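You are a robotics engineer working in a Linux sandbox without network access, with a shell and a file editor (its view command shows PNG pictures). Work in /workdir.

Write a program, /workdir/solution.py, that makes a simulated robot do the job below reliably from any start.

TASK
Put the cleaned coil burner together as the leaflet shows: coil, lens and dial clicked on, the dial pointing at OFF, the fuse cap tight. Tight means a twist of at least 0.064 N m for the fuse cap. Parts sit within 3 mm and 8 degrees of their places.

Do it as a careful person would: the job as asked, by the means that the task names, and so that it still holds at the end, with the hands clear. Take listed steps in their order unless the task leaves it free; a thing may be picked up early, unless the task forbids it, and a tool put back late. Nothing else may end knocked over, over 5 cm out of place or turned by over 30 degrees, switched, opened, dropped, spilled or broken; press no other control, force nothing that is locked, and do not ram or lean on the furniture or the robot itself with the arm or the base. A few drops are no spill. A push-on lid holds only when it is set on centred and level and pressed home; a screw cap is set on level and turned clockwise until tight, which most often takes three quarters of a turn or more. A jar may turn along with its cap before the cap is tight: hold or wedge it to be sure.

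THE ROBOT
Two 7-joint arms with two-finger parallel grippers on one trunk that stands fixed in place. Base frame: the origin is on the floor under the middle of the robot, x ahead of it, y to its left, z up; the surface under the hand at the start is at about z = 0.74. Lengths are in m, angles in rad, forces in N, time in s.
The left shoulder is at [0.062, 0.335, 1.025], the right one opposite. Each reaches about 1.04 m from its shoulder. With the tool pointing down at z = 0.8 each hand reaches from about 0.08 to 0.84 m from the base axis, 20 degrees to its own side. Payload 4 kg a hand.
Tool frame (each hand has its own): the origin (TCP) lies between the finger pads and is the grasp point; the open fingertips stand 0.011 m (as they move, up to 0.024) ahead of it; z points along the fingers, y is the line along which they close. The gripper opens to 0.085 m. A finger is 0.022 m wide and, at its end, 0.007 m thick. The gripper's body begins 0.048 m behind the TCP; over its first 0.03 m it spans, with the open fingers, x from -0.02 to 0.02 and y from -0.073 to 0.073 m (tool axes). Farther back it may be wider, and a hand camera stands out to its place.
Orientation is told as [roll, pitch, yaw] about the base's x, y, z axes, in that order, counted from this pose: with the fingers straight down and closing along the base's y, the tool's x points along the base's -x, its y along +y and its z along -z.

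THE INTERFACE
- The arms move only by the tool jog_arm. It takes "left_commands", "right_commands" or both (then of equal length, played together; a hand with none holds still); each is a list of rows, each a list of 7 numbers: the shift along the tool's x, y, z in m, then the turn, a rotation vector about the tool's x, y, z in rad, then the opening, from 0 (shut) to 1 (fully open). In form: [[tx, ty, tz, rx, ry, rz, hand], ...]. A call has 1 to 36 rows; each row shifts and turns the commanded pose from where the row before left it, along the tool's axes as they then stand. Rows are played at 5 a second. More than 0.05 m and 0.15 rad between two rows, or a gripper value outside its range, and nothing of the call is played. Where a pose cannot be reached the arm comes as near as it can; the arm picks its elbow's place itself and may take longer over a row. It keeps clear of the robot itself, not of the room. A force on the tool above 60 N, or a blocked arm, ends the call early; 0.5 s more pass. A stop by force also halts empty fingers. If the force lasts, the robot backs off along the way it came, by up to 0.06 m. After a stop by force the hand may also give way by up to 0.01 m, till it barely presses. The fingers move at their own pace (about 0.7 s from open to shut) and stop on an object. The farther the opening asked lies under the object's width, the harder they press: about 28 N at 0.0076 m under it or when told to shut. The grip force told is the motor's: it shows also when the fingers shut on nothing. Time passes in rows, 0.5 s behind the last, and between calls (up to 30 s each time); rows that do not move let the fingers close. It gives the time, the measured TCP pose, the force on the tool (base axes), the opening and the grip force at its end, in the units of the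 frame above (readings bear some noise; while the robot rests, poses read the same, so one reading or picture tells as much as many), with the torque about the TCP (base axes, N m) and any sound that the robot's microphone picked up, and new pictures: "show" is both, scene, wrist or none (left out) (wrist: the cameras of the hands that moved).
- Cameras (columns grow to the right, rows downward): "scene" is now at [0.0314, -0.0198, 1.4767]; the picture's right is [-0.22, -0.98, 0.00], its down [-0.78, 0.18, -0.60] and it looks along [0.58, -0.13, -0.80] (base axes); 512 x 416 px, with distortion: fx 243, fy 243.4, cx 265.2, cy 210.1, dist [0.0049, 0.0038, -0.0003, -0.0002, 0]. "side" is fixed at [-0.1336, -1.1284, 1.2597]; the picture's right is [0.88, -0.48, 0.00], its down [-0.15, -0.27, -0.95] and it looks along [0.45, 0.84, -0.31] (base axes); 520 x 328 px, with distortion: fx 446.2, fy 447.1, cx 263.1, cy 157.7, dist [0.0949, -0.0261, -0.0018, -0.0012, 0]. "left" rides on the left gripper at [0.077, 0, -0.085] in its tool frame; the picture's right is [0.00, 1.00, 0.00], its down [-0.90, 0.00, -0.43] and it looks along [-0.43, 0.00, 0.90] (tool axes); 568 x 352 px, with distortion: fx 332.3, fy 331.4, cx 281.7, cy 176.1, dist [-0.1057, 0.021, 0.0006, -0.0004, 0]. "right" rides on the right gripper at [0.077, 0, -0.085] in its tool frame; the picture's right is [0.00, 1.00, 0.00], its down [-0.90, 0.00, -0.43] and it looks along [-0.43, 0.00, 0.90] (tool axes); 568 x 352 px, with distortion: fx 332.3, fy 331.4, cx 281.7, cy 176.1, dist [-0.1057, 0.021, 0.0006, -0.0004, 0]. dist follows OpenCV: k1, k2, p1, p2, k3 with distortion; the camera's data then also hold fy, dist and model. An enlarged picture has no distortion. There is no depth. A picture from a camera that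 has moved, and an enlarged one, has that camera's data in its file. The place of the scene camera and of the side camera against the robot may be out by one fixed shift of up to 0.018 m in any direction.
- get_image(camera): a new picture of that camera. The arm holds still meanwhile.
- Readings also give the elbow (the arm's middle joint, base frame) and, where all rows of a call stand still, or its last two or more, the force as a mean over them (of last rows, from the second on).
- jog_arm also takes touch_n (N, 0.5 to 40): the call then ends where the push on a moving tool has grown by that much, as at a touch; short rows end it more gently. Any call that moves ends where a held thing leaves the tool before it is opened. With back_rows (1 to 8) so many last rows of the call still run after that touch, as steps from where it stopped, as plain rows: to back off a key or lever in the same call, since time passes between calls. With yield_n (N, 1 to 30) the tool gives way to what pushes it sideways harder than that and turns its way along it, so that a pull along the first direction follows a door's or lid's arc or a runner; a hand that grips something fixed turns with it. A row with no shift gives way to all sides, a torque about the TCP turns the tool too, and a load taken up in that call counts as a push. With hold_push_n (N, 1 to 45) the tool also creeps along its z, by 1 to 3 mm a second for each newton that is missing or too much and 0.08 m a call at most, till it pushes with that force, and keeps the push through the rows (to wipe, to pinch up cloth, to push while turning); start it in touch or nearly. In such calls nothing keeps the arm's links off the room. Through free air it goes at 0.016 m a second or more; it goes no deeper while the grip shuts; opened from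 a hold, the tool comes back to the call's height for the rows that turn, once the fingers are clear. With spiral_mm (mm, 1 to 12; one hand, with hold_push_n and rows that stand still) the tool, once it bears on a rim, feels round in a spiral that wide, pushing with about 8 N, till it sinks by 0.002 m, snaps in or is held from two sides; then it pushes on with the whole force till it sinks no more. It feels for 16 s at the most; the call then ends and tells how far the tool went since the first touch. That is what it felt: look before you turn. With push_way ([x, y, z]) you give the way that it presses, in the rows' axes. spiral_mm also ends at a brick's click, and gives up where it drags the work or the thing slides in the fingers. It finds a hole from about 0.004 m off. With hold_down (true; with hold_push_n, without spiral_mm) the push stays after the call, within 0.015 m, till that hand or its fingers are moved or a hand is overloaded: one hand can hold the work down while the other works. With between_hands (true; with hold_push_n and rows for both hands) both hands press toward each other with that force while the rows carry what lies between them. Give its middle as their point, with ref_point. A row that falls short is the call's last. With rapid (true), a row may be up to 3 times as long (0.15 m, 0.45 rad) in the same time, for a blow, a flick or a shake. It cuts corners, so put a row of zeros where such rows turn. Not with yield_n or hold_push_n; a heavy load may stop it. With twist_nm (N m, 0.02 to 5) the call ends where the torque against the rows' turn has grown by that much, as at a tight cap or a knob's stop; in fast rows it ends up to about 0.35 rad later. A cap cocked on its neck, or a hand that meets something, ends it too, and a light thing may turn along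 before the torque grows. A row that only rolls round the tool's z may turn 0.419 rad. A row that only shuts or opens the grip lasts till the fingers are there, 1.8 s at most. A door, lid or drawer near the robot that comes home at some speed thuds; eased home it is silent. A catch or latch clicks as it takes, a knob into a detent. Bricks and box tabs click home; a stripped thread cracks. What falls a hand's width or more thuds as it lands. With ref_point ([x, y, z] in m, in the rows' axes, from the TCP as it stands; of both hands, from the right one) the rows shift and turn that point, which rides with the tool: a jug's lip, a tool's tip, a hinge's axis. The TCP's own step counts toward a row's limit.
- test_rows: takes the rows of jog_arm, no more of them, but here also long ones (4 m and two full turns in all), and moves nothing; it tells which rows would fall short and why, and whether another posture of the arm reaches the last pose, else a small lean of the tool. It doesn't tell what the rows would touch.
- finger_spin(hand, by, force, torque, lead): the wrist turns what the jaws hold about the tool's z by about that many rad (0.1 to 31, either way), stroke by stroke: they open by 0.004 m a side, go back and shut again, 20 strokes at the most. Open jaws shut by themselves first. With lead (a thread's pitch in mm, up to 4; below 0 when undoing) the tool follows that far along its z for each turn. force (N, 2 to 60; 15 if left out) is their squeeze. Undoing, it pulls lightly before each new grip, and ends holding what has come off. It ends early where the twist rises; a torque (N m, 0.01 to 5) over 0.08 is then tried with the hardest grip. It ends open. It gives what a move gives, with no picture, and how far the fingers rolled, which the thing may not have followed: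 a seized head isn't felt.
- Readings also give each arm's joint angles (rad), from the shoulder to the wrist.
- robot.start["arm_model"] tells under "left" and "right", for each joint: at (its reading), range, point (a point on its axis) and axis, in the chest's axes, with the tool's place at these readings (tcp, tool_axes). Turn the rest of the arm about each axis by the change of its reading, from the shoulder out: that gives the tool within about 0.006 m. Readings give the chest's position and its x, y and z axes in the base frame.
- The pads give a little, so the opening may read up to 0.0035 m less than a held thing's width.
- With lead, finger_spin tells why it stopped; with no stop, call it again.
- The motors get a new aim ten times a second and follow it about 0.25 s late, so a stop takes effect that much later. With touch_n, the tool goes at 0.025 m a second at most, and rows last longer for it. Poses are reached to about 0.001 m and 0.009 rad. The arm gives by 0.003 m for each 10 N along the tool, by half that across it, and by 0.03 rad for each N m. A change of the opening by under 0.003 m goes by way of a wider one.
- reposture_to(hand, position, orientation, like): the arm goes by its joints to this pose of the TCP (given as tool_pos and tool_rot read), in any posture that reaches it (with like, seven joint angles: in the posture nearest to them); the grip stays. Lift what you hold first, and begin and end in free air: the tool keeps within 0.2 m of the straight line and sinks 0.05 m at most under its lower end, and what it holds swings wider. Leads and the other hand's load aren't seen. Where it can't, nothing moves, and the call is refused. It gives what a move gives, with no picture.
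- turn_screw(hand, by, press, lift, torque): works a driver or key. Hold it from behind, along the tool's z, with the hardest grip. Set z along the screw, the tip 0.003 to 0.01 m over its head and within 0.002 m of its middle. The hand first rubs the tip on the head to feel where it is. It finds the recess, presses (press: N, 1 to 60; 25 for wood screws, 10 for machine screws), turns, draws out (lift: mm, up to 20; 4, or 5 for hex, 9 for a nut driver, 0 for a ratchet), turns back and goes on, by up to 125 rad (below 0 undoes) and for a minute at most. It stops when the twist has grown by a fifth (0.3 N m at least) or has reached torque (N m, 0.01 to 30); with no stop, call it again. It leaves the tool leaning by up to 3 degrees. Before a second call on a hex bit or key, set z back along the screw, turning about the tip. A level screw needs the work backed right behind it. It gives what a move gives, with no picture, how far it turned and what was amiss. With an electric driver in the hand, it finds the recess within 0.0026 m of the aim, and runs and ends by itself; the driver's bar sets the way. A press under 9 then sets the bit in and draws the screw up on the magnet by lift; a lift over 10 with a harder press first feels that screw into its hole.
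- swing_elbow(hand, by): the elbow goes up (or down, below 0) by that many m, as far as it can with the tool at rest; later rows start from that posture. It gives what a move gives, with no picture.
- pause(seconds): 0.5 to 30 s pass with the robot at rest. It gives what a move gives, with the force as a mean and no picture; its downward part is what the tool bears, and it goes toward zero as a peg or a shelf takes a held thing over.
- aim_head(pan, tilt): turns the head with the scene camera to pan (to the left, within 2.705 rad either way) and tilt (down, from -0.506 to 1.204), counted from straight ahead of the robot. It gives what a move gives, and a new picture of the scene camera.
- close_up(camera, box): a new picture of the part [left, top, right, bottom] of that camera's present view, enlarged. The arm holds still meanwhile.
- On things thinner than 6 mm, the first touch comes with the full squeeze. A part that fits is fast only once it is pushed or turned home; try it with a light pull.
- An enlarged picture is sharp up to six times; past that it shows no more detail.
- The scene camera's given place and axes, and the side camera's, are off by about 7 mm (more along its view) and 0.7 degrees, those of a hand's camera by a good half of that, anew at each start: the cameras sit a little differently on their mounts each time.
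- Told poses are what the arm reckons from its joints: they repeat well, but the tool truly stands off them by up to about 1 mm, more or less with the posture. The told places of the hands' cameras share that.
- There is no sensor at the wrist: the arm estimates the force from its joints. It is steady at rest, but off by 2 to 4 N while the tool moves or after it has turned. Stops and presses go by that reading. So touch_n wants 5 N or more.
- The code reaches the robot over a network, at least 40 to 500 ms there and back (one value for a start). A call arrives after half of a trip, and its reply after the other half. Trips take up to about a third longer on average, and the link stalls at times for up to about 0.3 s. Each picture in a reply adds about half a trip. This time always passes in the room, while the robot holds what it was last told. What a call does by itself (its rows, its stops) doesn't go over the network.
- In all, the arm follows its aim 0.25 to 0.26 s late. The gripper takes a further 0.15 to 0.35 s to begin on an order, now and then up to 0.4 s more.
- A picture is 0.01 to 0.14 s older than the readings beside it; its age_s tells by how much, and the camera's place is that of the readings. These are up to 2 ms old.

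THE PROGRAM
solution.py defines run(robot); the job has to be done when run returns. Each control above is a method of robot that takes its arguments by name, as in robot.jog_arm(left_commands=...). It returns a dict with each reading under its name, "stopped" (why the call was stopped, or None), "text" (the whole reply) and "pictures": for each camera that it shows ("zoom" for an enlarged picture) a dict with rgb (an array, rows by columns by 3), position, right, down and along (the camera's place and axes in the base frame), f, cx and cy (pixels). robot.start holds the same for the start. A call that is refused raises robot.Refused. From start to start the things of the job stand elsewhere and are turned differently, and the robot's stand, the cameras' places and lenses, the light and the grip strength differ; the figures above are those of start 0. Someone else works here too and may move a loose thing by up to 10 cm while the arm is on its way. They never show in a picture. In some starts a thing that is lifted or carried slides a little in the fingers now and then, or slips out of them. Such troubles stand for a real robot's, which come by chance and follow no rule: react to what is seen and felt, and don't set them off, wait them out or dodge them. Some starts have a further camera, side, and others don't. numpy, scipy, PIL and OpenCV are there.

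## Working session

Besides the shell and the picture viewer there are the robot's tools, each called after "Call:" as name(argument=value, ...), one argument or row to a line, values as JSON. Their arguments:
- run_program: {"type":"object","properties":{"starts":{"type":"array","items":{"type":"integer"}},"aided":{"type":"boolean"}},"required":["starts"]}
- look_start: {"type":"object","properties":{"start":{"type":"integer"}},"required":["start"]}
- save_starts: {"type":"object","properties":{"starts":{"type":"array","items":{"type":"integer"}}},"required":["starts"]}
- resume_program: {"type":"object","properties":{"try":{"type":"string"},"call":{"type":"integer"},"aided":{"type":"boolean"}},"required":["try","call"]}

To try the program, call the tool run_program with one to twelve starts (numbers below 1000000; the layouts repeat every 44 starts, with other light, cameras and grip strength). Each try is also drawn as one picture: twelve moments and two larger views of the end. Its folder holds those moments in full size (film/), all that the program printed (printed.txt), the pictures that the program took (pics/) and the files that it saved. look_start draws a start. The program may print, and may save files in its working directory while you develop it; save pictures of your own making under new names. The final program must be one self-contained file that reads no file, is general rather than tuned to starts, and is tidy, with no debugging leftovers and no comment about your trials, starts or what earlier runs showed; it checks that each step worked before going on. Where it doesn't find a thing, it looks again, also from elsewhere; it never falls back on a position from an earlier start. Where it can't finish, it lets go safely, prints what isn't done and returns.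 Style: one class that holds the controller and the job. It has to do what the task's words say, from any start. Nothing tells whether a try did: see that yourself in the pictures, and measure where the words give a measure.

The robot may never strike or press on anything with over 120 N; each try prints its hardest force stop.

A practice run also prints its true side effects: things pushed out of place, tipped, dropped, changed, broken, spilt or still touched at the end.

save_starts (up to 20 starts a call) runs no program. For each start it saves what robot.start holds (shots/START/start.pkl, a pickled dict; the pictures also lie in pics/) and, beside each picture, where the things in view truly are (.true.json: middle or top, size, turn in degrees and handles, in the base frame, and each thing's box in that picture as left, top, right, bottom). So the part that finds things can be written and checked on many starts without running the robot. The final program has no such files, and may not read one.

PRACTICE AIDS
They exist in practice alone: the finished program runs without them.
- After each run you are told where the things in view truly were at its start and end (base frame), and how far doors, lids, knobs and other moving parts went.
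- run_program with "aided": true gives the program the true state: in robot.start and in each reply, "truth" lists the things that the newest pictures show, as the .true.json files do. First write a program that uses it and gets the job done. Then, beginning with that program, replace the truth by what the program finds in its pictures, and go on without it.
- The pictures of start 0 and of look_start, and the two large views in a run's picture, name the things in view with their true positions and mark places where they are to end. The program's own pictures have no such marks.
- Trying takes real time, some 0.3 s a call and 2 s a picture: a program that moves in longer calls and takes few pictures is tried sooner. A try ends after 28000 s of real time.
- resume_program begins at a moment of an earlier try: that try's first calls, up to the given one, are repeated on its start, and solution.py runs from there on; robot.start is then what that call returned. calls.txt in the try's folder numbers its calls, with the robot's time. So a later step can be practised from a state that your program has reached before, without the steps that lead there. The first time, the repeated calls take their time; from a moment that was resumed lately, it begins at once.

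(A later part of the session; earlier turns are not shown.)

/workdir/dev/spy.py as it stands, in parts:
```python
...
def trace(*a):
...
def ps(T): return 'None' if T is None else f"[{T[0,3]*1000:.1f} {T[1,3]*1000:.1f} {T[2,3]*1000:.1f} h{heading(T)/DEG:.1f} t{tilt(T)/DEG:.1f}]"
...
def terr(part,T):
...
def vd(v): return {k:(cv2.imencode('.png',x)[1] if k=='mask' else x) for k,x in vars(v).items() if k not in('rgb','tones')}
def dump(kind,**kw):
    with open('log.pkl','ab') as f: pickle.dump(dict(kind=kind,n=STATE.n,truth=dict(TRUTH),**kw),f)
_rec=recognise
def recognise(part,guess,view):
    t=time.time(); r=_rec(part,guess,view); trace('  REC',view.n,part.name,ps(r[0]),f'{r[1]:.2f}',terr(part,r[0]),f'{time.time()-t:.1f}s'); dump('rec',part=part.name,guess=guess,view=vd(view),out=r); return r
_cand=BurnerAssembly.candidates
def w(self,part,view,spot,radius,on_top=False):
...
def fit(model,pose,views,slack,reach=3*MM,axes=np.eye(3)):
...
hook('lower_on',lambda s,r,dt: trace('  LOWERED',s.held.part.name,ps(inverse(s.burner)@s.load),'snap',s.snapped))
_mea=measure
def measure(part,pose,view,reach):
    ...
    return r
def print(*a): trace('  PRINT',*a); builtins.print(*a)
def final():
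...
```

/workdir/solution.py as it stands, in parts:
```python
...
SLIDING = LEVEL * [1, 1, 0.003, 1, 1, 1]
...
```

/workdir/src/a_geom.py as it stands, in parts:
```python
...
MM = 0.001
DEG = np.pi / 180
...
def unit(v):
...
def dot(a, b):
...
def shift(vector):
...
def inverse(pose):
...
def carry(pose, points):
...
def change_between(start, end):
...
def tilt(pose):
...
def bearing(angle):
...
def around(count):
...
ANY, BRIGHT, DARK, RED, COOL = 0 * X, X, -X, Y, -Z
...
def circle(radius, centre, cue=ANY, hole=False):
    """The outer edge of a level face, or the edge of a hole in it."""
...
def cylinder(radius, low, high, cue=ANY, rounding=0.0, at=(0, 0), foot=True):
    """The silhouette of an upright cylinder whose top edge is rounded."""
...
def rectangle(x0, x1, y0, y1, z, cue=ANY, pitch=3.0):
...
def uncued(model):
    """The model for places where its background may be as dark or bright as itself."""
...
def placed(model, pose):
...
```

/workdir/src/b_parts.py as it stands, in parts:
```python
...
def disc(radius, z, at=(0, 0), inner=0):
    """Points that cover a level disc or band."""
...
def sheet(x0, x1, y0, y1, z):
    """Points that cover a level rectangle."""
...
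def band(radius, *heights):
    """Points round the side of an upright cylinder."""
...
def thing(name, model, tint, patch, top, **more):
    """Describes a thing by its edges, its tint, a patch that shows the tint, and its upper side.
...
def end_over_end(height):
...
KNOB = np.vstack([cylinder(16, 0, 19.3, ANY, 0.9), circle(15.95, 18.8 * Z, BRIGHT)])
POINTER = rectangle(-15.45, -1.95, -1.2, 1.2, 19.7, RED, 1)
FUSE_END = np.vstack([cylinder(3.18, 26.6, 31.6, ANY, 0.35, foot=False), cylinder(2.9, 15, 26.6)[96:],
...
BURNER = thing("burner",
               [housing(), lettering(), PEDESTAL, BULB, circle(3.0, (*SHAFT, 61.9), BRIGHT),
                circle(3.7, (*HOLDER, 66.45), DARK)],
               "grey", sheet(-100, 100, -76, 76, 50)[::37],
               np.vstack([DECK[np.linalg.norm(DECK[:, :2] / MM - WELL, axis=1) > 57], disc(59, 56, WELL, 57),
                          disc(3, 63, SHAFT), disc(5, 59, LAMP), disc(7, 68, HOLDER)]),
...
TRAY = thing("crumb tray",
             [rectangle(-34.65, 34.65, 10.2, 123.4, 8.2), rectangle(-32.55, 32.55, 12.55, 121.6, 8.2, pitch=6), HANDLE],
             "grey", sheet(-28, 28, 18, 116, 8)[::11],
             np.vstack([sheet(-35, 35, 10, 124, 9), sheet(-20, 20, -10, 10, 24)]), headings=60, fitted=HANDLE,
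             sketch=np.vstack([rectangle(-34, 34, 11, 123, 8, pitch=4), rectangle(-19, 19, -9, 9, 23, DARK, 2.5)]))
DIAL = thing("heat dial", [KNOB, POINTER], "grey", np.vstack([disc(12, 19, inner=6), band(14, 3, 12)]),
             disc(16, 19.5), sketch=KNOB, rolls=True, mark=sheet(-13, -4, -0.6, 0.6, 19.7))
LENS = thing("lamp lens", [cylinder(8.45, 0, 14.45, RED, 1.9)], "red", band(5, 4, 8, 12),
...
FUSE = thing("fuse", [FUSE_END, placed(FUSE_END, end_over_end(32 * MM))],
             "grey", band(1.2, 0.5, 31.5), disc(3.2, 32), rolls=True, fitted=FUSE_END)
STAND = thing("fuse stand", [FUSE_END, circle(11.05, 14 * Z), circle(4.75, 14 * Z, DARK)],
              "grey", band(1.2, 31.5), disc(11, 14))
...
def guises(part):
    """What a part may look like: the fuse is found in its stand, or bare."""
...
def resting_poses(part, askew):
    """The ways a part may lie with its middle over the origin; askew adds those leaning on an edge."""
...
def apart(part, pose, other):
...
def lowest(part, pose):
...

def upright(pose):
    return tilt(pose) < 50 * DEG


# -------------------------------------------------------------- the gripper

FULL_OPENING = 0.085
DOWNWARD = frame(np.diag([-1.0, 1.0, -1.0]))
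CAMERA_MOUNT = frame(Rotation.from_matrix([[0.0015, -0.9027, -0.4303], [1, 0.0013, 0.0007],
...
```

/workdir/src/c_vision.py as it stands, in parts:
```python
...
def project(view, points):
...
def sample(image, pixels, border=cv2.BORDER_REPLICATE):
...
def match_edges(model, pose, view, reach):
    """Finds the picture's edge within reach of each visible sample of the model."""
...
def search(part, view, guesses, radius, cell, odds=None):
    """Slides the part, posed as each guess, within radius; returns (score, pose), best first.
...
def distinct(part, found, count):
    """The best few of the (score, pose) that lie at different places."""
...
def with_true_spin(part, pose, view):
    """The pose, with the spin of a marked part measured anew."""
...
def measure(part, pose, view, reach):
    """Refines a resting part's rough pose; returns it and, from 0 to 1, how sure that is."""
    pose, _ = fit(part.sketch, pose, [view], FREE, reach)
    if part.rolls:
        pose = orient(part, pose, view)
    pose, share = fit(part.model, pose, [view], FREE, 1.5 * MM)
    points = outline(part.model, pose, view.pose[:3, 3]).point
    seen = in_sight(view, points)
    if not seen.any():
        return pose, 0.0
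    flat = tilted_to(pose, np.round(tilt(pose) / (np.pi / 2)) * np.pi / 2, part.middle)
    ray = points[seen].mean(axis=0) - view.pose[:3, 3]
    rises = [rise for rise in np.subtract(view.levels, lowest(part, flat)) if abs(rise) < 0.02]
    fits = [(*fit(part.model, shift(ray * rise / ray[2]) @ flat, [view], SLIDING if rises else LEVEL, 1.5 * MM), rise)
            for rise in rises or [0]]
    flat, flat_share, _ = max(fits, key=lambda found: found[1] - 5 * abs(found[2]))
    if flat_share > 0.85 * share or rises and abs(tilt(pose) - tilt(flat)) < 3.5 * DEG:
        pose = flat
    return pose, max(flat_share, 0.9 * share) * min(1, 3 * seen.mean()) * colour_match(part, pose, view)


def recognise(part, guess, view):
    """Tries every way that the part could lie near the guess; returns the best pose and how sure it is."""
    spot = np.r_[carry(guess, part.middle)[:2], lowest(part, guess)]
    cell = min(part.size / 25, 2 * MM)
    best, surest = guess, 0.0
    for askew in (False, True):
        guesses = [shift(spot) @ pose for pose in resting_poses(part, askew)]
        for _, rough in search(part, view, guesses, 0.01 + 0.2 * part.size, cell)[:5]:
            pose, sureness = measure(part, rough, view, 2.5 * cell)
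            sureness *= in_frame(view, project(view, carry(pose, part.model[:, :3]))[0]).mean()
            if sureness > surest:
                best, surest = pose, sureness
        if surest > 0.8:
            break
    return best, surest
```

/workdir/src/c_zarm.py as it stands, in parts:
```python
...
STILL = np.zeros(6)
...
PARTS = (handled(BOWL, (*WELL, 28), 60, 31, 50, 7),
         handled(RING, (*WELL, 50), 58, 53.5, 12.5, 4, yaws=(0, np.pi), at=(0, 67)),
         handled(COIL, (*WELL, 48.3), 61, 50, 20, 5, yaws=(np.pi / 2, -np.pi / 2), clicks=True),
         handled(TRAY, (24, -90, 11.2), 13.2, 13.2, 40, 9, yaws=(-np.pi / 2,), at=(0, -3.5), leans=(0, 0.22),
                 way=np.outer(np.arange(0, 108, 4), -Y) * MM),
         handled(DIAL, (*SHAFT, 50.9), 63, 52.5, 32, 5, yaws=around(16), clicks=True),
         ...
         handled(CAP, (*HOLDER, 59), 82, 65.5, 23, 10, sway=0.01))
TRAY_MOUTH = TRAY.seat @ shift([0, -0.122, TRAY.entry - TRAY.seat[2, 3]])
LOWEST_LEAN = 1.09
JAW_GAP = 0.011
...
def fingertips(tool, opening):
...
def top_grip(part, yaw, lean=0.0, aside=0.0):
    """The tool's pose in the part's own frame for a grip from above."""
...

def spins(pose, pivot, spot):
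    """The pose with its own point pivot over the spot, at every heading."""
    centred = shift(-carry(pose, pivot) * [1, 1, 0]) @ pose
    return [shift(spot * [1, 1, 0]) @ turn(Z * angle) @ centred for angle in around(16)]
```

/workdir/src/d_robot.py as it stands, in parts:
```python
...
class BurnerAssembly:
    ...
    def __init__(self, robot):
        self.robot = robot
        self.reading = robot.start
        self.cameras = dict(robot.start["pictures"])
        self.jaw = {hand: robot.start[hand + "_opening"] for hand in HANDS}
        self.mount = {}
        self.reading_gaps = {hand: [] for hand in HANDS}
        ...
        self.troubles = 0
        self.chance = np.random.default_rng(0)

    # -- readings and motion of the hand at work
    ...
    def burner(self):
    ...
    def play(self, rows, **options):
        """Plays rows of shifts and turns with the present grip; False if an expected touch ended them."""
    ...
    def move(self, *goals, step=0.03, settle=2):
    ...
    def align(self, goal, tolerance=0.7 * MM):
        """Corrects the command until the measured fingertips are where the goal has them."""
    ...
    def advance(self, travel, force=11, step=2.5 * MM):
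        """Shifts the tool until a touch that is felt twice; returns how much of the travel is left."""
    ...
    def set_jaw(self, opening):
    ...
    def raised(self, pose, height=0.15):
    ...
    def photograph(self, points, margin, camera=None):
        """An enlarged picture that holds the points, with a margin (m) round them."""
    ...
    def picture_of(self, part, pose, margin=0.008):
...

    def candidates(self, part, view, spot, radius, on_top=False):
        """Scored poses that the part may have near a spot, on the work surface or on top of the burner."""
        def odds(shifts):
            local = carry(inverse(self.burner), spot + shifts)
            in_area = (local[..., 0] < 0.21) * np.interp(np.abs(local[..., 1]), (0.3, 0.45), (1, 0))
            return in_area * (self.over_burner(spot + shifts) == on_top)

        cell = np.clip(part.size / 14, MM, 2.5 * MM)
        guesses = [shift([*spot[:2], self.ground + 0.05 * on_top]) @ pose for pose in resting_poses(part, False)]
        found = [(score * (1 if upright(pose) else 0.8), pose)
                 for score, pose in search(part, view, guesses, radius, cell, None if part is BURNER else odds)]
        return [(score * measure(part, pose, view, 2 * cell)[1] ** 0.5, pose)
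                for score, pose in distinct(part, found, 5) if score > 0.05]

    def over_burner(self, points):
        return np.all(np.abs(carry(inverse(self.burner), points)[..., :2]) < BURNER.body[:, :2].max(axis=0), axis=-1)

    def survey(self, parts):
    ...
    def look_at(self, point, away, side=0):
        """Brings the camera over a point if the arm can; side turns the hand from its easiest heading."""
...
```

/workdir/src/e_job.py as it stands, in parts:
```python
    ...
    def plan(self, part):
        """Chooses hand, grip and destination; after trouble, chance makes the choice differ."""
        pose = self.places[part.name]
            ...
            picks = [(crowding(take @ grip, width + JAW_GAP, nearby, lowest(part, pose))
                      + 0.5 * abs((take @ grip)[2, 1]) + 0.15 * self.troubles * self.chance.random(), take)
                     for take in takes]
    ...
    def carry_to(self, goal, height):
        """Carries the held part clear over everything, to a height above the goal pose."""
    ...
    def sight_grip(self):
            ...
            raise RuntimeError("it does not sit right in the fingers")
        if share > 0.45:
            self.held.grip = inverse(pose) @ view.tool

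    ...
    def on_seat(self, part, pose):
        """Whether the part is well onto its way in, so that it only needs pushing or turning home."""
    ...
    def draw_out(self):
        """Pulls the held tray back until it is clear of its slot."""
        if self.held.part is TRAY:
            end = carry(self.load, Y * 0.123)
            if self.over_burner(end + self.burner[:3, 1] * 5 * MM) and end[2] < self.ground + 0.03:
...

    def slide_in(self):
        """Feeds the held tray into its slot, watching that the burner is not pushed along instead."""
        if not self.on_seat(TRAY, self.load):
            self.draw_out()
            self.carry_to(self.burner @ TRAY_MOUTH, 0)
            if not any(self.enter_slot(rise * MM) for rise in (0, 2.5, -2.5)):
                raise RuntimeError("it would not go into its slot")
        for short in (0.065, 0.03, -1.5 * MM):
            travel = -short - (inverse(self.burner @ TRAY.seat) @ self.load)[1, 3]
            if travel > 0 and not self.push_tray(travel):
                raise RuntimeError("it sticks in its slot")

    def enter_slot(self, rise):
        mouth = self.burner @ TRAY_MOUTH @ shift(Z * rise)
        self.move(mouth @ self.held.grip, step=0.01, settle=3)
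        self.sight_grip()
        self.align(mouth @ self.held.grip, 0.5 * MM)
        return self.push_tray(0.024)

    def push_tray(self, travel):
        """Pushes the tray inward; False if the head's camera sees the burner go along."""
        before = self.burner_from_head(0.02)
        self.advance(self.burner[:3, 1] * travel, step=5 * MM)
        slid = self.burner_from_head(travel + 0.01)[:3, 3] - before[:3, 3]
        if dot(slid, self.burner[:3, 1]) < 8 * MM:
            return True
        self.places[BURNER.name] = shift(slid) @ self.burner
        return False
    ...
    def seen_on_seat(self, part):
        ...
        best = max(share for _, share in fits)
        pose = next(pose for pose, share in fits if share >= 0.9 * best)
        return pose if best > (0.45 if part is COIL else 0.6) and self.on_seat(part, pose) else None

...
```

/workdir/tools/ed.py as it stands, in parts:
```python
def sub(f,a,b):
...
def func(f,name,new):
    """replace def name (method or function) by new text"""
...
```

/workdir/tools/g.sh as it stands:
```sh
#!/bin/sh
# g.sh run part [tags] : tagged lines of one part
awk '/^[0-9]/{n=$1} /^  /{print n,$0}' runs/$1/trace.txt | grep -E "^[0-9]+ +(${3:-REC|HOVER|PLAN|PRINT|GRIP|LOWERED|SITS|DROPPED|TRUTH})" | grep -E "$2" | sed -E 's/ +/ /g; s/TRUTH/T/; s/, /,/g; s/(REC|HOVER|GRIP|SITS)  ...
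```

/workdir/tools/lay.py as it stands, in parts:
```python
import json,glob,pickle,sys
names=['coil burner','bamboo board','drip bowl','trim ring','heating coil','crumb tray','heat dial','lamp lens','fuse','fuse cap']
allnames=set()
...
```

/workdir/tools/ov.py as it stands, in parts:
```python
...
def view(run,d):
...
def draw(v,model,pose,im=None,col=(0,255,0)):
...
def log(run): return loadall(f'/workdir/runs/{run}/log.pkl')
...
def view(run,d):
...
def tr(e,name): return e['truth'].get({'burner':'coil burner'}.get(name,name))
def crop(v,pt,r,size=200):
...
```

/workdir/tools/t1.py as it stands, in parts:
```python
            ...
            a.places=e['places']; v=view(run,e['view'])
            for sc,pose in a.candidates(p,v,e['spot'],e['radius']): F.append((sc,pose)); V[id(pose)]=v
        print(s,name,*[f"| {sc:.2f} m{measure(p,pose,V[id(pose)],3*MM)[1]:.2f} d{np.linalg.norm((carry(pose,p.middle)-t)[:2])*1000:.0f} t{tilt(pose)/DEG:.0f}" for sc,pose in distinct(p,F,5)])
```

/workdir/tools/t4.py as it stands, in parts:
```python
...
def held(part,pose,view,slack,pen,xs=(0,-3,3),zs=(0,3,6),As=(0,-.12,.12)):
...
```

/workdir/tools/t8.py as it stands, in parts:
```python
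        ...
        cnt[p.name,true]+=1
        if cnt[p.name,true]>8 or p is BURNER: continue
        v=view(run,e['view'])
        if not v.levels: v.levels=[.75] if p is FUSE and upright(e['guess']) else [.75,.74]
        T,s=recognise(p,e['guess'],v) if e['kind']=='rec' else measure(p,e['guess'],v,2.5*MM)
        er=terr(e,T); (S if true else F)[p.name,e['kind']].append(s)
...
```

```bash
cd /workdir && cat tools/t2.py | head -40; tools/g.sh 015_start8 'fuse[ :]' 'REC|HOVER|PLAN|PRINT|DROPPED|CAND|TRUTH' | grep -v "fuse cap" | head -40
```

```text
# offline planner check on all saved layouts
exec(open('/workdir/tools/ov.py').read())
import json,time
def layout(n):
    T={}
    for f in glob.glob(f'/workdir/shots/{n}/pics/*.true.json'):
        for t in json.load(open(f))['things']: T[t['name']]=t
    P={}
    for p in PARTS+(BURNER,):
        t=T.get({'burner':'coil burner'}.get(p.name,p.name))
        if not t: continue
        R=turn(Z*(t['yaw']+90)*DEG*(p.headings>1 or p is DIAL))
        R=turn(-Y*t['tilt']*DEG)@R
        P[p.name]=shift(t['centre'])@R@shift(-p.middle)
    P.setdefault('fuse',P['burner']@shift([-.171,-.135,0]))
    return P
class A(BurnerAssembly):
    def __init__(s): s.fitted=[]; s.troubles=0; s.chance=np.random.default_rng(0); s.hand='left'
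    def tool_of(s,h): return parking_pose(h)
    def can_pass(s,*g): return True
    def use(s,h): pass
def show(r): return f"{r.part.name.split()[-1]}:{r.hand[0]}{r.cost:.1f}{'' if r.to_seat else '!'}"+''.join(f"({hand_yaw(T):.1f}"+(f",{np.pi-tilt(T):.1f})" if tilt(T)<3.1 else ')') for T in (r.origin@r.grip,r.goal@r.grip))
if __name__=='__main__':
  for n in range(20):
    if n==6: continue
    a=A(); a.places=layout(n); out=[]; t=time.time()
    for p in PARTS:
        if p is COIL: a.hand='right'
        if p.name in a.places:
            try:
                r=a.plan(p); a.hand=r.hand
                if r.cost>.25: out.append(show(r))
            except RuntimeError: out.append(p.name+' NONE')
        a.fitted.append(p.name)
    print(n,*out,f'{time.time()-t:.0f}s')
40 CAND fuse 0.45 err(0.4 -1.9 -0.5 t0) 0.29 err(342.2 428.9 -0.5 t0) 0.24 err(-76.9 -69.0 -0.5 t0)
446 CAND fuse 0.42 err(0.4 0.2 -0.4 t0) 0.25 err(-100.1 24.3 -0.4 t0) 0.14 err(-81.5 76.4 -13.2 t0)
447 REC fuse [280.9 -80.6 749.6 h-0.5 t0.0] 0.84 err(-0.1 0.4 -0.4 t0)
448 PLAN fuse right cost 0.00 seat True yaw -0.79 tilt 0.00 yaw -0.78 tilt 0.00
452 HOVER fuse 0.88 t0 err(0.2 0.1 -0.4 t0)
454 T fuse [0.308,-0.056,0.846] -90.0 0 [0.83,0.862]
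455 T fuse [0.308,-0.056,0.766] -91.0 0 [0.75,0.782]
457 DROPPED fuse 7 12
457 PRINT The fuse: slipped on purpose.
477 CAND fuse 0.28 err(0.2 2.1 -0.5 t0) 0.16 err(-102.5 78.0 -13.4 t0) 0.15 err(36.4 112.1 -13.3 t0)
478 REC fuse [307.9 -55.1 749.5 h-1.0 t0.0] 0.56 err(-0.1 0.9 -0.5 t0)
479 REC fuse [197.6 9.0 752.4 h-55.9 t90.0] 0.31 err(-97.2 74.0 -13.6 t0)
480 REC fuse [349.0 63.6 749.5 h-0.1 t0.0] 0.03 err(41.0 119.6 -0.5 t0)
480 CAND fuse 0.31 err(71.7 94.4 49.5 t0) 0.28 err(67.3 65.8 49.5 t0)
481 REC fuse [377.5 43.8 796.8 h-0.6 t90.0] 0.49 err(69.3 83.8 30.8 t0)
482 REC fuse [376.2 9.8 828.1 h-0.4 t0.0] 0.60 err(68.2 65.8 78.1 t0)
484 CAND fuse 0.30 err(0.2 -0.2 -0.5 t0) 0.28 err(-115.1 6.5 -0.5 t0) 0.18 err(-110.9 51.3 -13.3 t0)
485 REC fuse [307.9 -55.6 749.5 h-1.4 t0.0] 0.56 err(-0.1 0.4 -0.5 t0)
486 REC fuse [191.1 -52.8 737.3 h-1.6 t5.4] 0.41 err(-115.5 3.5 -12.7 t0)
487 REC fuse [190.7 -19.0 752.7 h-22.9 t90.0] 0.39 err(-111.0 51.8 -13.3 t0)
487 CAND fuse 0.36 err(62.8 65.8 49.5 t0) 0.31 err(57.3 93.3 49.5 t0)
488 REC fuse [356.8 15.6 814.2 h2.4 t21.5] 0.42 err(53.5 68.2 63.1 t0)
489 REC fuse [382.4 65.8 792.2 h-12.2 t76.4] 0.43 err(71.7 106.5 29.9 t0)
499 CAND fuse 0.32 err(0.6 -1.9 -0.5 t0) 0.30 err(315.2 403.9 -0.5 t0) 0.22 err(202.0 31.5 -13.7 t0)
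501 CAND fuse 0.34 err(0.6 -0.9 -0.5 t0) 0.25 err(-125.8 -112.0 -13.7 t0) 0.16 err(-114.1 -86.1 -0.5 t0)
502 REC fuse [315.5 -66.7 741.9 h3.1 t17.9] 0.60 err(5.0 -6.5 -8.8 t0)
503 REC fuse [181.1 -184.5 752.3 h0.3 t90.0] 0.49 err(-127.0 -112.5 -13.7 t0)
504 REC fuse [194.7 -160.7 752.3 h-0.8 t90.0] 0.42 err(-113.1 -88.7 -13.7 t0)
504 CAND fuse 0.32 err(53.5 94.0 49.5 t0) 0.29 err(56.7 131.2 36.6 t0)
505 REC fuse [375.9 47.7 803.3 h-3.0 t90.0] 0.42 err(67.1 87.7 37.3 t0)
506 REC fuse [371.2 83.2 810.7 h-45.3 t90.0] 0.49 err(51.8 127.9 44.7 t0)
512 CAND fuse 0.28 err(295.4 401.7 -0.5 t0) 0.15 err(270.7 313.8 -13.5 t0) 0.15 err(298.8 332.6 -13.4 t0)
513 REC fuse [593.1 341.1 752.4 h-56.4 t90.0] 0.39 err(298.4 406.0 -13.6 t0)
514 REC fuse [566.0 252.4 752.5 h-70.1 t90.0] 0.33 err(273.0 313.9 -13.5 t0)
515 REC fuse [608.5 290.5 752.5 h3.8 t90.0] 0.34 err(301.6 330.6 -13.5 t0)
517 CAND fuse 0.20 err(139.7 33.7 -0.5 t0) 0.20 err(194.3 33.7 -0.5 t0) 0.16 err(162.2 29.2 -13.3 t0)
518 REC fuse [456.8 4.2 752.6 h2.1 t90.0] 0.50 err(149.4 44.2 -13.4 t0)
519 REC fuse [495.4 2.5 752.3 h-2.2 t90.0] 0.51 err(186.8 42.6 -13.7 t0)
520 REC fuse [456.9 4.2 752.3 h2.1 t90.0] 0.50 err(149.4 44.3 -13.7 t0)
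520 CAND fuse 0.26 err(70.8 104.1 36.6 t0) 0.23 err(72.7 76.7 49.5 t0)
```

```bash
cd /workdir && python3 - <<'E'
exec(open('/workdir/tools/ov.py').read())
L=log('015_start7'); ims=[]
for n in (116,121,142,147,152,176,221,226,249,254,276,281):
    e=[e for e in L if e['view']['n']==n and 'out' in e][-1]; v=view('015_start7',e['view'])
    im=crop(v,tr(e,'heat dial')['centre'],0.028,230); cv2.putText(im,str(n),(4,14),0,.45,(0,0,255)); ims.append(im)
cv2.imwrite('v/a.png',np.vstack([np.hstack(ims[i:i+6]) for i in (0,6)]))
E
```

```text
(no output)
```

View /workdir/v/a.png

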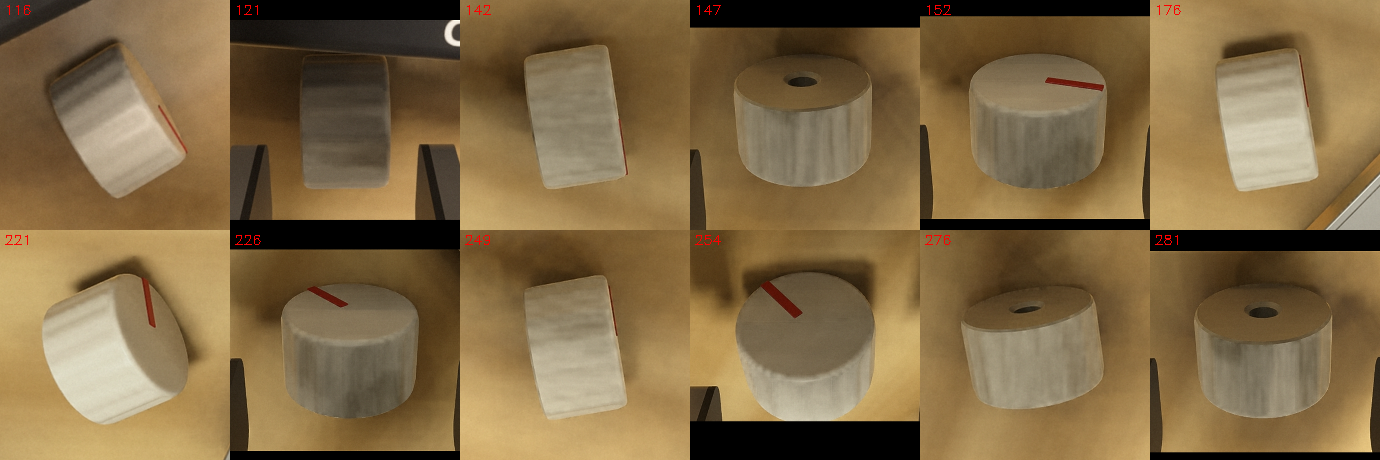

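```bash
cd /workdir && cat > /tmp/e2.py <<'E'
exec(open('/workdir/tools/ed.py').read())
sub('b','''POINTER = rectangle(''','''KNOB_FOOT = placed(np.vstack([circle(15.3, 0 * Z), circle(3.7, 0 * Z, DARK)]), end_over_end(0))
POINTER = rectangle(''')
sub('b','''DIAL = thing("heat dial", [KNOB, POINTER], "grey", np.vstack([disc(12, 19, inner=6), band(14, 3, 12)]),
             disc(16, 19.5), sketch=KNOB, rolls=True, mark=sheet(-13, -4, -0.6, 0.6, 19.7))''','''DIAL = thing("heat dial", [uncued(KNOB), KNOB_FOOT, POINTER],
             "grey", np.vstack([disc(12, 19, inner=6), band(14, 3, 12)]), disc(16, 19.5),
             sketch=KNOB, rolls=True, mark=sheet(-13, -4, -0.6, 0.6, 19.7))''')
sub('c','''    if flat_share > 0.85 * share or rises and abs(tilt(pose) - tilt(flat)) < 3.5 * DEG:
        pose = flat
''','''    share *= upright(pose)
    if flat_share >= 0.85 * share or rises and abs(tilt(pose) - tilt(flat)) < 3.5 * DEG:
        pose = flat
''')
sub('c','''    return best, surest
''','''    return best, surest


def best_guise(part, method, *arguments):
    """Applies measure or recognise to each of the part's guises; returns the best pose, sureness and guise."""
    return max(((*method(guise, *arguments), guise) for guise in guises(part)), key=lambda found: found[1])
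''')
func('d','candidates','''
    def candidates(self, part, view, spot, radius, on_top=False):
        """Scored poses that the part may have near a spot, on the work surface or on top of the burner."""
        def odds(shifts):
            local = carry(inverse(self.burner), spot + shifts)
            in_area = (local[..., 0] < 0.21) * np.interp(np.abs(local[..., 1]), (0.3, 0.45), (1, 0))
            return in_area * (self.over_burner(spot + shifts) == on_top)

        cell, scored = np.clip(part.size / 14, MM, 2.5 * MM), []
        for guise in guises(part):
            guesses = [shift([*spot[:2], self.ground + 0.05 * on_top]) @ pose for pose in resting_poses(guise, False)]
            found = [(score * (1 if upright(pose) and guise is not FUSE else 0.8), pose)
                     for score, pose in search(guise, view, guesses, radius, cell, None if part is BURNER else odds)]
            scored += [(score * measure(guise, pose, view, 2 * cell)[1] ** 0.5, pose)
                       for score, pose in distinct(part, found, 5) if score > 0.05]
        return scored
''')
func('d','inspect','''
    def may_rest(self, part, pose, on_top):
        """Whether the pose is at a likely height, and not within a part that is fitted."""
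        taken = [carry(self.burner @ other.seat, other.body) for other in PARTS if other.name in self.fitted]
        if part.rolls and not upright(pose) and taken:
            if np.linalg.norm(np.vstack(taken) - carry(pose, part.middle), axis=1).min() < 0.3 * part.width:
                return False
        return -0.018 < lowest(part, pose) - self.ground < (0.09 if on_top else 0.025)

    def inspect(self, part, spot, side):
        """Looks for the part round a spot with the hand's camera; returns its pose or None."""
        if not self.look_at(spot, 0.3, side):
            return None
        wide = self.photograph(spot, 0.13 + part.size)
        tiers = (False,) if part is BURNER else (True, False) if self.over_burner(spot) else (False, True)
        best, (surest, certain) = None, (0.68, 0.82) if part.rolls else (0.58, 0.58)
        for on_top in tiers:
            for _, guess in distinct(part, self.candidates(part, wide, spot, 0.15, on_top), 3):
                view = self.picture_of(part, guess, 0.01 + 0.2 * part.size)
                pose, sureness, _ = best_guise(part, recognise, guess, view)
                if sureness > surest and self.may_rest(part, pose, on_top):
                    best, surest = pose, sureness
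                if surest > certain:
                    return best
        return best
''')
sub('d','''        self.chance = np.random.default_rng(0)
''','''        self.failed_grips = []
''')
sub('e','''"""Chooses hand, grip and destination; after trouble, chance makes the choice differ."""''','''"""Chooses hand, grip and destination, avoiding grips that have failed."""''')
sub('e','''+ 0.5 * abs((take @ grip)[2, 1]) + 0.15 * self.troubles * self.chance.random(), take)''','''+ 0.5 * abs((take @ grip)[2, 1]) + sum(likeness(take @ grip, old) for old in self.failed_grips), take)''')
sub('z','''def spins(pose''','''def likeness(tool, other):
    """1 for two equal poses of the tool, falling towards 0 as they differ."""
    return np.exp(-np.sum((change_between(tool, other) / np.repeat([0.03, 0.2], 3)) ** 2))


def spins(pose''')
func('e','pick','''
    def hover(self, tool):
        """Comes down from above to a pose just over something."""
        self.move(self.raised(self.tool, 0.13), self.raised(tool, 0.13), self.raised(tool, 0.1), settle=0)
        if self.advance(tool[:3, 3] - self.tool[:3, 3], step=5 * MM) > 4 * MM:
            raise RuntimeError("the hand met something on its way down")
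        self.align(tool, MM)

    def pick(self, plan):
        """Looks once more from just above the part and grips it; False if that look calls for another plan."""
        part, tool = plan.part, plan.origin @ plan.grip
        back = unit(Z - tool[2, 1] * tool[:3, 1])
        depth = carry(plan.origin, part.body)[:, 2].max() - fingertips(tool, plan.width)[:, 2].min()
        standoff = shift(back * (min(depth, 0.03) + 0.01))
        self.failed_grips.append(tool)
        self.jaw[self.hand] = plan.width + JAW_GAP
        self.hover(standoff @ tool)
        seen = self.sight_part(part, plan.origin)
        if apart(part, seen, plan.origin) > 6 * MM or not same_way_up(part, seen, plan.origin):
            self.failed_grips.pop()
            return False
        plan.origin = shift(carry(seen, part.middle) - carry(plan.origin, part.middle)) @ plan.origin
        tool = plan.origin @ plan.grip
        self.align(standoff @ tool, MM)
        beyond = 2 * MM * (not upright(plan.origin))
        left = self.advance(-back * (dot(self.tool[:3, 3] - tool[:3, 3], back) + beyond), step=4 * MM) - beyond
        if left > 3 * MM:
            raise RuntimeError("the fingers met something on their way down")
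        if self.reading["stopped"]:
            self.move(shift(back * 0.6 * MM) @ self.tool, settle=1)
        self.set_jaw(0)
        if abs(self.opening - plan.width) > 2 * MM:
            raise RuntimeError("the fingers did not close on its grip")
        plan.grip = inverse(plan.origin) @ self.tool @ shift(Y * (inverse(self.tool) @ tool)[1, 3])
        self.held = plan
        self.failed_grips.pop()
        return True

    def sight_part(self, part, pose):
        """Measures from close by how a part lies, and notes it."""
        self.play([STILL])
        seen, sureness, guise = best_guise(part, measure, pose, self.picture_of(part, pose), 2.5 * MM)
        if sureness < (0.65 if part.rolls else 0.5):
            again = best_guise(part, recognise, pose, self.picture_of(part, pose, 0.02))
            if again[1] > max(0.62, sureness):
                seen, sureness, guise = again
        if sureness < 0.5:
            raise RuntimeError("it no longer lies where it was seen")
        self.places[part.name] = self.places[guise.name] = seen
        return seen
''')
sub('b','''def upright(pose):
    return tilt(pose) < 50 * DEG
''','''def upright(pose):
    return tilt(pose) < 50 * DEG


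def same_way_up(part, pose, other):
    agreement = dot(pose[:3, 2], other[:3, 2])
    return (abs(agreement) if part is FUSE else agreement) > 0.9
''')
func('e','slide_in','''
    def slide_in(self):
        """Feeds the held tray into its slot, watching that the burner is not pushed along instead."""
        if not self.on_seat(TRAY, self.load):
            self.draw_out()
            self.carry_to(self.burner @ TRAY_MOUTH, 0)
            if not any(self.enter_slot(rise * MM) for rise in (0, 2)):
                raise RuntimeError("it would not go into its slot")
        for short in (0.09, 0.065, 0.03, -1.5 * MM):
            travel = -short - (inverse(self.burner @ TRAY.seat) @ self.load)[1, 3]
            if travel > 0 and not self.push_tray(travel):
                raise RuntimeError("it sticks in its slot")

    def level_tray(self):
        """Rests the tray on the board before its slot and grips it anew, so that it is level in the fingers."""
        mouth = self.burner @ TRAY_MOUTH
        flat = shift(Z * (self.ground - mouth[2, 3])) @ mouth
        self.move(mouth @ self.held.grip, step=0.01)
        self.advance(-Z * (TRAY.entry + 5 * MM))
        self.set_jaw(TRAY.width + 6 * MM)
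        self.align(flat @ top_grip(TRAY, TRAY.yaws[0], np.pi - tilt(self.tool)), MM)
        self.set_jaw(0)
        pose, share = fit(TRAY.model, flat, [self.picture_of(TRAY, flat)], SLIDING, 3 * MM)
        if share < 0.4 or abs(self.opening - TRAY.width) > 2 * MM:
            raise RuntimeError("it does not sit right in the fingers")
        self.held.grip, self.held.origin = inverse(pose) @ self.tool, pose
''')
func('e','enter_slot','''
    def enter_slot(self, rise):
        """Brings the tray's far end up to the slot, correcting its place on the way, and pushes it a little in."""
        self.level_tray()
        mouth = self.burner @ TRAY_MOUTH @ shift(Z * rise)
        self.align(mouth @ self.held.grip)
        for nearer in (2 * MM, 4 * MM, 6 * MM):
            self.move(shift(carry(mouth, TRAY_END + Y * nearer) - carry(self.load, TRAY_END)) @ self.tool)
        return self.push_tray(0.018)
''')
sub('e','if dot(slid, self.burner[:3, 1]) < 8 * MM:','if dot(slid, self.burner[:3, 1]) < 3.5 * MM:')
sub('e','end = carry(self.load, Y * 0.123)','end = carry(self.load, TRAY_END)')
sub('z','TRAY_MOUTH = TRAY.seat @ shift([0, -0.122, TRAY.entry - TRAY.seat[2, 3]])','TRAY_END = Y * 0.123\nTRAY_MOUTH = TRAY.seat @ shift([0, -0.124, TRAY.entry - TRAY.seat[2, 3]])')
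sub('z','(24, -90, 11.2), 13.2, 13.2,','(24, -90, 11.2), 13.8, 13.8,')
sub('e','''        pose = next(pose for pose, share in fits if share >= 0.9 * best)
''','''        pose = with_true_spin(part, next(pose for pose, share in fits if share >= 0.9 * best), view)
''')
E
python3 /tmp/e2.py; for r in 015_start4 015_start6 015_start8 015_start11; do tools/g.sh $r '.' 'PUSH'; done
```

```text
339 PUSH 24 ok True slid [ 0.03 0.15 -0. ] 0.59 [24.5 -187.2 13.4 h0.1 t0.1] err(0.1 -0.6 0.2 t0 h0)
342 PUSH 32 ok True slid [ 0.02 -0.04 0. ] 0.58 [24.3 -155.4 13.6 h0.1 t0.1] err(-0.1 -0.8 -0.6 t0 h0)
345 PUSH 35 ok True slid [ 0.02 -0.01 0. ] 0.58 [24.7 -120.4 13.6 h0.1 t0.1] err(0.3 -0.8 -0.6 t0 h0)
348 PUSH 32 ok True slid [0.07 0.08 0. ] 0.58 [23.9 -90.6 12.8 h-0.0 t0.2] err(-0.3 -0.9 -0.6 t0 h-0)
299 PUSH 24 ok True slid [0.24 0.1 0. ] 0.73 [23.8 -188.7 12.8 h0.2 t0.1] err(0.7 -0.6 0.7 t1 h0)
302 PUSH 34 ok True slid [0.21 0.08 0. ] 0.75 [23.8 -154.5 12.3 h0.2 t0.2] err(0.8 -0.4 0.2 t1 h0)
305 PUSH 35 ok True slid [ 0.18 0.06 -0. ] 0.75 [23.5 -120.8 11.8 h0.2 t0.1] err(0.5 -0.7 -0.2 t1 h0)
308 PUSH 32 ok True slid [ 0.29 0.09 -0. ] 0.78 [23.6 -91.1 11.8 h0.1 t0.1] err(0.8 -0.0 -0.3 t1 h-0)
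213 PUSH 24 ok False slid [-0.26 9.06 -0. ] 0.83 [23.8 -203.4 13.3 h0.1 t0.7] err(-0.3 0.1 0.3 t1 h0)
220 PUSH 24 ok True slid [ 0.15 -0.11 0. ] 0.85 [23.6 -188.2 15.2 h0.1 t0.1] err(0.5 -0.8 0.8 t1 h0)
223 PUSH 33 ok True slid [ 0.01 -0.24 0. ] 0.81 [23.5 -154.8 15.8 h-0.1 t0.0] err(0.4 -0.3 0.4 t1 h-0)
226 PUSH 35 ok True slid [0.11 0.12 0. ] 0.82 [23.6 -119.6 15.7 h0.1 t0.1] err(0.4 -0.2 0.2 t1 h0)
229 PUSH 31 ok True slid [-0.11 -0.13 0. ] 0.78 [23.4 -89.9 15.2 h0.1 t0.1] err(0.2 -0.5 0.7 t1 h0)
215 PUSH 24 ok True slid [0.56 7.49 0. ] 0.68 [24.0 -200.1 13.8 h0.3 t0.9] err(-0.1 -1.4 -0.8 t2 h0)
219 PUSH 45 ok False slid [ 0.35 18.32 -0. ] 0.68 [23.3 -199.8 14.3 h0.6 t1.0] err(0.3 -1.9 -1.3 t2 h-1)
247 PUSH 24 ok True slid [ 0.24 0.08 -0. ] 0.69 [24.1 -187.1 13.4 h0.2 t0.4] err(-0.1 -0.7 -0.0 t1 h0)
250 PUSH 32 ok True slid [ 0.28 0.13 -0. ] 0.68 [23.7 -155.5 13.8 h0.2 t0.4] err(-0.7 -0.2 -0.7 t1 h0)
253 PUSH 36 ok True slid [ 0.28 0.11 -0. ] 0.71 [23.9 -120.2 14.2 h0.2 t0.4] err(-0.6 -0.9 -0.3 t1 h0)
256 PUSH 32 ok True slid [ 0.19 0.13 -0. ] 0.72 [23.6 -90.7 14.0 h0.0 t0.3] err(0.1 -1.3 -0.7 t1 h0)
```

```bash
cd /workdir && cat > /tmp/e3.py <<'E'
exec(open('/workdir/tools/ed.py').read())
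sub('e','return self.push_tray(0.018)','return self.push_tray(0.015)')
sub('e','''        if share > 0.45:
            self.held.grip''','''        if share > 0.45 and (self.held.to_seat or not part.rolls):
            self.held.grip''')
sub('/workdir/tools/t8.py',"T,s=recognise(p,e['guess'],v) if e['kind']=='rec' else measure(p,e['guess'],v,2.5*MM)","T,s,_=best_guise(p,recognise,e['guess'],v) if e['kind']=='rec' else best_guise(p,measure,e['guess'],v,2.5*MM)")
sub('/workdir/tools/t8.py',"cnt[p.name,true]>8","cnt[p.name,true]>25")
sub('/workdir/tools/t2.py',"s.chance=np.random.default_rng(0)","s.failed_grips=[]")
sub('/workdir/dev/spy.py','''_rec=recognise
def recognise(part,guess,view):
    t=time.time(); r=_rec(part,guess,view); trace('  REC',view.n,part.name,ps(r[0]),f'{r[1]:.2f}',terr(part,r[0]),f'{time.time()-t:.1f}s'); dump('rec',part=part.name,guess=guess,view=vd(view),out=r); return r
''','''_bg=best_guise
def best_guise(part,method,guess,view,*a):
    t=time.time(); r=_bg(part,method,guess,view,*a); k='hover' if a else 'rec'
    trace('  '+k.upper(),view.n,part.name,ps(r[0]) if not a else f't{tilt(r[0])/DEG:.0f}',f'{r[1]:.2f}'+'S'*(r[2] is STAND),terr(part,r[0]),f'{time.time()-t:.1f}s'); dump(k,part=part.name,guess=guess,view=vd(view),out=r[:2]); return r
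''')
s=open('/workdir/dev/spy.py').read(); i=s.index('_mea=measure'); j=s.index('def print(*a)'); open('/workdir/dev/spy.py','w').write(s[:i]+s[j:])
E
python3 /tmp/e3.py; export OMP_NUM_THREADS=1; (python3 tools/t8.py '01[2-5]_*' dial > /tmp/o1 &  python3 tools/t8.py '01[2-5]_*' fuse > /tmp/o2; wait); cut -c1-140 /tmp/o1 /tmp/o2
```

```text
014_start7 161 rec heat dial 0.68 [-2.88  0.36 -0.77] 90 90 was 0.88 [ -6.96   2.41 -10.78]
014_start7 169 hover heat dial 0.11 [ -9.38   2.86 -10.76] 90 90 was 0.07 [ -8.23  -1.23 -10.82]
014_start7 177 rec heat dial 0.68 [-0.83  0.36  0.53] 90 90 was 0.90 [-0.55 -0.06  0.55]
014_start7 187 rec heat dial 0.66 [-2.92  0.56 -1.05] 90 90 was 0.82 [ -7.04   2.68 -11.11]
014_start7 195 hover heat dial 0.10 [ -8.09   3.19 -11.09] 90 90 was 0.06 [ -5.98   6.89 -11.12]
014_start7 213 rec heat dial 0.71 [-3.05  0.45 -1.02] 90 90 was 0.89 [ -7.11   2.65 -11.03]
014_start7 219 hover heat dial 0.17 [ -6.87   3.78 -11.05] 90 90 was 0.18 [-7.27  5.8  -1.07]
014_start7 227 rec heat dial 0.70 [-1.22  0.44 -1.15] 90 90 was 0.81 [-1.14  1.21 -1.16]
014_start7 235 rec heat dial 0.69 [-2.15  0.23 -1.27] 90 90 was 0.92 [ -6.14   2.51 -11.26]
014_start7 243 hover heat dial 0.13 [ -7.08   4.71 -11.27] 90 90 was 0.23 [-6.68  5.62 -7.34]
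014_start7 261 rec heat dial 0.66 [-2.07 -0.05 -0.86] 90 90 was 0.82 [ -6.25   2.51 -10.88]
014_start7 269 hover heat dial 0.10 [ -7.08   2.52 -10.89] 90 90 was 0.18 [ -2.33  -4.2  -10.9 ]
015_start4 378 rec heat dial 0.66 [-0.34 -0.13 -0.77] 180 180 was 0.80 [-0.32 -0.07 -0.77]
015_start4 387 hover heat dial 0.52 [ 0.93 -0.52 -0.77] 180 180 was 0.83 [ 0.9  -0.49 -0.77]
015_start4 417 hover heat dial 0.66 [-0.13 -0.65  0.45] 90 90 was 0.82 [-0.14 -0.64  0.46]
015_start4 422 hover heat dial 0.67 [-0.08 -0.56  0.43] 90 90 was 0.89 [-0.1  -0.38  0.37]
015_start4 445 rec heat dial 0.59 [-0.42 -0.86  0.41] 90 90 was 0.62 [ 1.51 -0.55  5.09]
015_start4 452 rec heat dial 0.60 [-0.85 -0.69  0.46] 90 90 was 0.81 [-0.22 -1.17  0.45]
015_start4 457 hover heat dial 0.63 [-1.01 -0.76  0.46] 90 90 was 0.82 [-1.03 -0.76  0.46]
015_start7 116 rec heat dial 0.69 [-2.04 -0.58 -0.87] 90 90 was 0.75 [-1.4   0.48 -0.85]
015_start7 142 rec heat dial 0.51 [-0.69 -1.37 -0.74] 90 90 was 0.68 [1.29 0.9  7.01]
015_start7 147 hover heat dial 0.63 [-0.21 -1.59 -0.78] 90 90 was 0.78 [-0.63 -0.85 -0.75]
015_start7 152 hover heat dial 0.65 [-0.68 -0.1  -0.81] 90 90 was 0.80 [-0.67 -0.1  -0.81]
015_start7 176 rec heat dial 0.59 [-1.62 -1.95 -0.9 ] 90 90 was 0.58 [5.45 0.67 4.86]
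015_start7 249 rec heat dial 0.61 [-0.37 -0.48 -0.9 ] 90 90 was 0.74 [-3.14 -0.45 -9.84]
015_start7 254 hover heat dial 0.30 [  5.05 -10.7   -0.9 ] 90 90 was 0.55 [-0.   -2.56 -8.44]
015_start7 259 hover heat dial 0.28 [-4.07  6.59 -0.91] 90 90 was 0.48 [-3.62  6.49 -0.98]
015_start7 260 rec heat dial 0.50 [ 1.04 -1.82 -0.9 ] 90 90 was 0.53 [ 3.15 -6.12 -9.52]
015_start7 276 rec heat dial 0.59 [ 0.07 -0.42 -1.1 ] 90 90 was 0.85 [ 0.1  -0.4  -1.19]
015_start7 281 hover heat dial 0.59 [ 0.63 -1.54 -1.13] 90 90 was 0.80 [ 0.58 -1.51 -1.12]
015_start7 305 rec heat dial 0.53 [-0.52 -0.07 -1.18] 90 90 was 0.80 [-0.55 -0.54 -1.2 ]
015_start7 310 hover heat dial 0.51 [ 0.15 -1.31 -1.18] 90 90 was 0.74 [ 0.13 -1.24 -1.16]
015_start7 334 rec heat dial 0.57 [ 0.33 -0.01 -0.93] 90 90 was 0.83 [ 0.58 -0.38 -0.96]
015_start7 363 rec heat dial 0.54 [-0.43 -0.56 -0.06] 90 90 was 0.84 [-0.34 -0.69 -0.05]
015_start7 391 rec heat dial 0.57 [-0.68 -0.24 -0.2 ] 90 90 was 0.87 [-0.29 -0.22 -0.16]
015_start7 396 hover heat dial 0.55 [-0.07 -0.21 -0.14] 90 90 was 0.78 [-0.77  0.16 -0.13]
015_start8 278 rec heat dial 0.50 [-1.77 -0.48 -1.  ] 180 180 was 0.88 [-1.78 -0.44 -1.  ]
015_start8 287 hover heat dial 0.58 [ 1.47 -0.95 -1.  ] 180 180 was 0.84 [ 0.64 -0.55 -1.  ]
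015_start8 312 rec heat dial 0.52 [-0.05  0.07 -0.04] 90 90 was 0.83 [-0.48 -0.66  0.04]
015_start8 317 hover heat dial 0.61 [0.4  1.02 0.04] 90 90 was 0.79 [0.4  0.87 0.05]
015_start8 322 hover heat dial 0.67 [-0.11 -0.12  0.05] 90 90 was 0.57 [-0.1  -0.09  0.05]
015_start8 346 rec heat dial 0.62 [-0.2   0.46  0.34] 90 90 was 0.84 [0.52 0.61 0.3 ]
('heat dial', 'hover') 40 [0.1  0.16 0.72] false 3 [0.01 0.25 0.76]
('heat dial', 'rec') 44 [0.5  0.53 0.7 ] false 11 [0.52 0.62 0.82]
012_start18 113 rec fuse 0.83 [-0.07 -5.   -1.17] 17 0 was 0.82 [ 0.28  0.06 -0.18]
013_start7 107 hover fuse 0.46 [ 1.41 -5.13  0.3 ] 90 90 was 0.39 [-0.59  3.35 -9.7 ]
013_start7 185 hover fuse 0.68 [-0.43  0.77 -0.9 ] 90 90 was 0.68 [-0.43  0.77 -0.9 ]
015_start6 473 hover fuse 0.12 [  1.56   0.75 -12.99] 90 0 was 0.15 [-3.94 -5.03 -0.73]
015_start6 498 hover fuse 0.16 [  6.48   3.03 -13.19] 90 0 was 0.16 [  6.48   3.03 -13.19]
015_start6 521 hover fuse 0.12 [  2.28   0.56 -13.21] 90 0 was 0.16 [-3.7  -2.83 -2.44]
015_start8 525 rec fuse 0.43 [-2.19  1.57 -0.48] 0 0 was 0.27 [-2.02  0.55 -0.48]
('fuse', 'hover') 16 [0.12 0.14 0.83] false 0 []
('fuse', 'rec') 27 [0.43 0.79 0.85] false 116 [0.69 0.7  0.71]
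```

```bash
cd /workdir && cat > /tmp/t.py <<'E'
exec(open('/workdir/tools/ov.py').read())
ims=[]
for run,n in (('015_start7',147),('015_start7',281),('015_start4',387),('015_start8',287),('015_start7',152),('014_start7',169)):
    L=log(run); e=[e for e in L if e['view']['n']==n and 'out' in e][-1]; v=view(run,e['view']); T=e['out'][0]
    T,_=fit(cylinder(16, 0, 19.3, ANY, 0.9),T,[v],SLIDING,1.5*MM)
    ims.append(cv2.resize(draw(v,DIAL.model,T),(568,352)))
    rs=np.arange(2,17,.15); prof=[np.median(sample(v.tones[...,0],project(v,carry(T,r*MM*bearing(around(90))))[0][None])) for r in rs]
    d=np.gradient(prof); print(run,n,[(round(r,2),round(float(x),1)) for r,x,a,b in zip(rs[1:],d[1:],d,d[2:]) if abs(x)>1.5 and abs(x)>=abs(a) and abs(x)>abs(b)])
    for nm,m in (('cyl',KNOB[:-47]),('top',uncued(KNOB[-47:])),('foot',KNOB_FOOT[:46]),('bore',KNOB_FOOT[46:]),('ptr',POINTER)):
        k=match_edges(m,T,v,.5*MM)
        if k: print('   ',nm,len(k.point),round(float(np.mean((np.abs(k.offset)<np.maximum(1,.3*MM*k.scale))*np.minimum(2*k.weight,1))),2),np.round(np.median((k.offset/k.scale)[k.weight>0])*1000,2),end='')
    print()
cv2.imwrite('v/a.png',np.vstack([np.hstack(ims[i:i+3]) for i in (0,3)]))
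E
python3 /tmp/t.py
```

```text
015_start7 147 [(np.float64(2.75), 4.1), (np.float64(3.8), 3.4), (np.float64(4.1), 3.5)]
    cyl 62 0.73 0.03    foot 46 0.49 0.24    bore 29 0.42 0.14
015_start7 281 [(np.float64(3.5), 9.5), (np.float64(16.1), 3.8), (np.float64(16.55), -4.2)]
    cyl 63 0.64 0.01    foot 46 0.47 0.02    bore 29 0.59 -0.16
015_start4 387 [(np.float64(3.35), 28.1), (np.float64(16.1), -26.3)]
    cyl 62 0.68 0.1    foot 46 0.29 0.27    bore 29 0.48 -0.3
015_start8 287 [(np.float64(3.05), 26.9), (np.float64(4.1), 10.9), (np.float64(14.3), -2.7), (np.float64(15.05), -4.1), (np.float64(15.5), -5.5), (np.float64(16.1), -17.3), (np.float64(16.4), -14.8)]
    cyl 63 0.64 0.01    foot 46 0.53 0.11    bore 29 0.59 -0.27
015_start7 152 []
    cyl 62 0.57 0.01    top 47 0.83 0.09    ptr 32 0.5 -0.14
014_start7 169 []
    cyl 62 0.11 0.02    top 47 0.04 -0.32    ptr 32 0.02 -0.14
```

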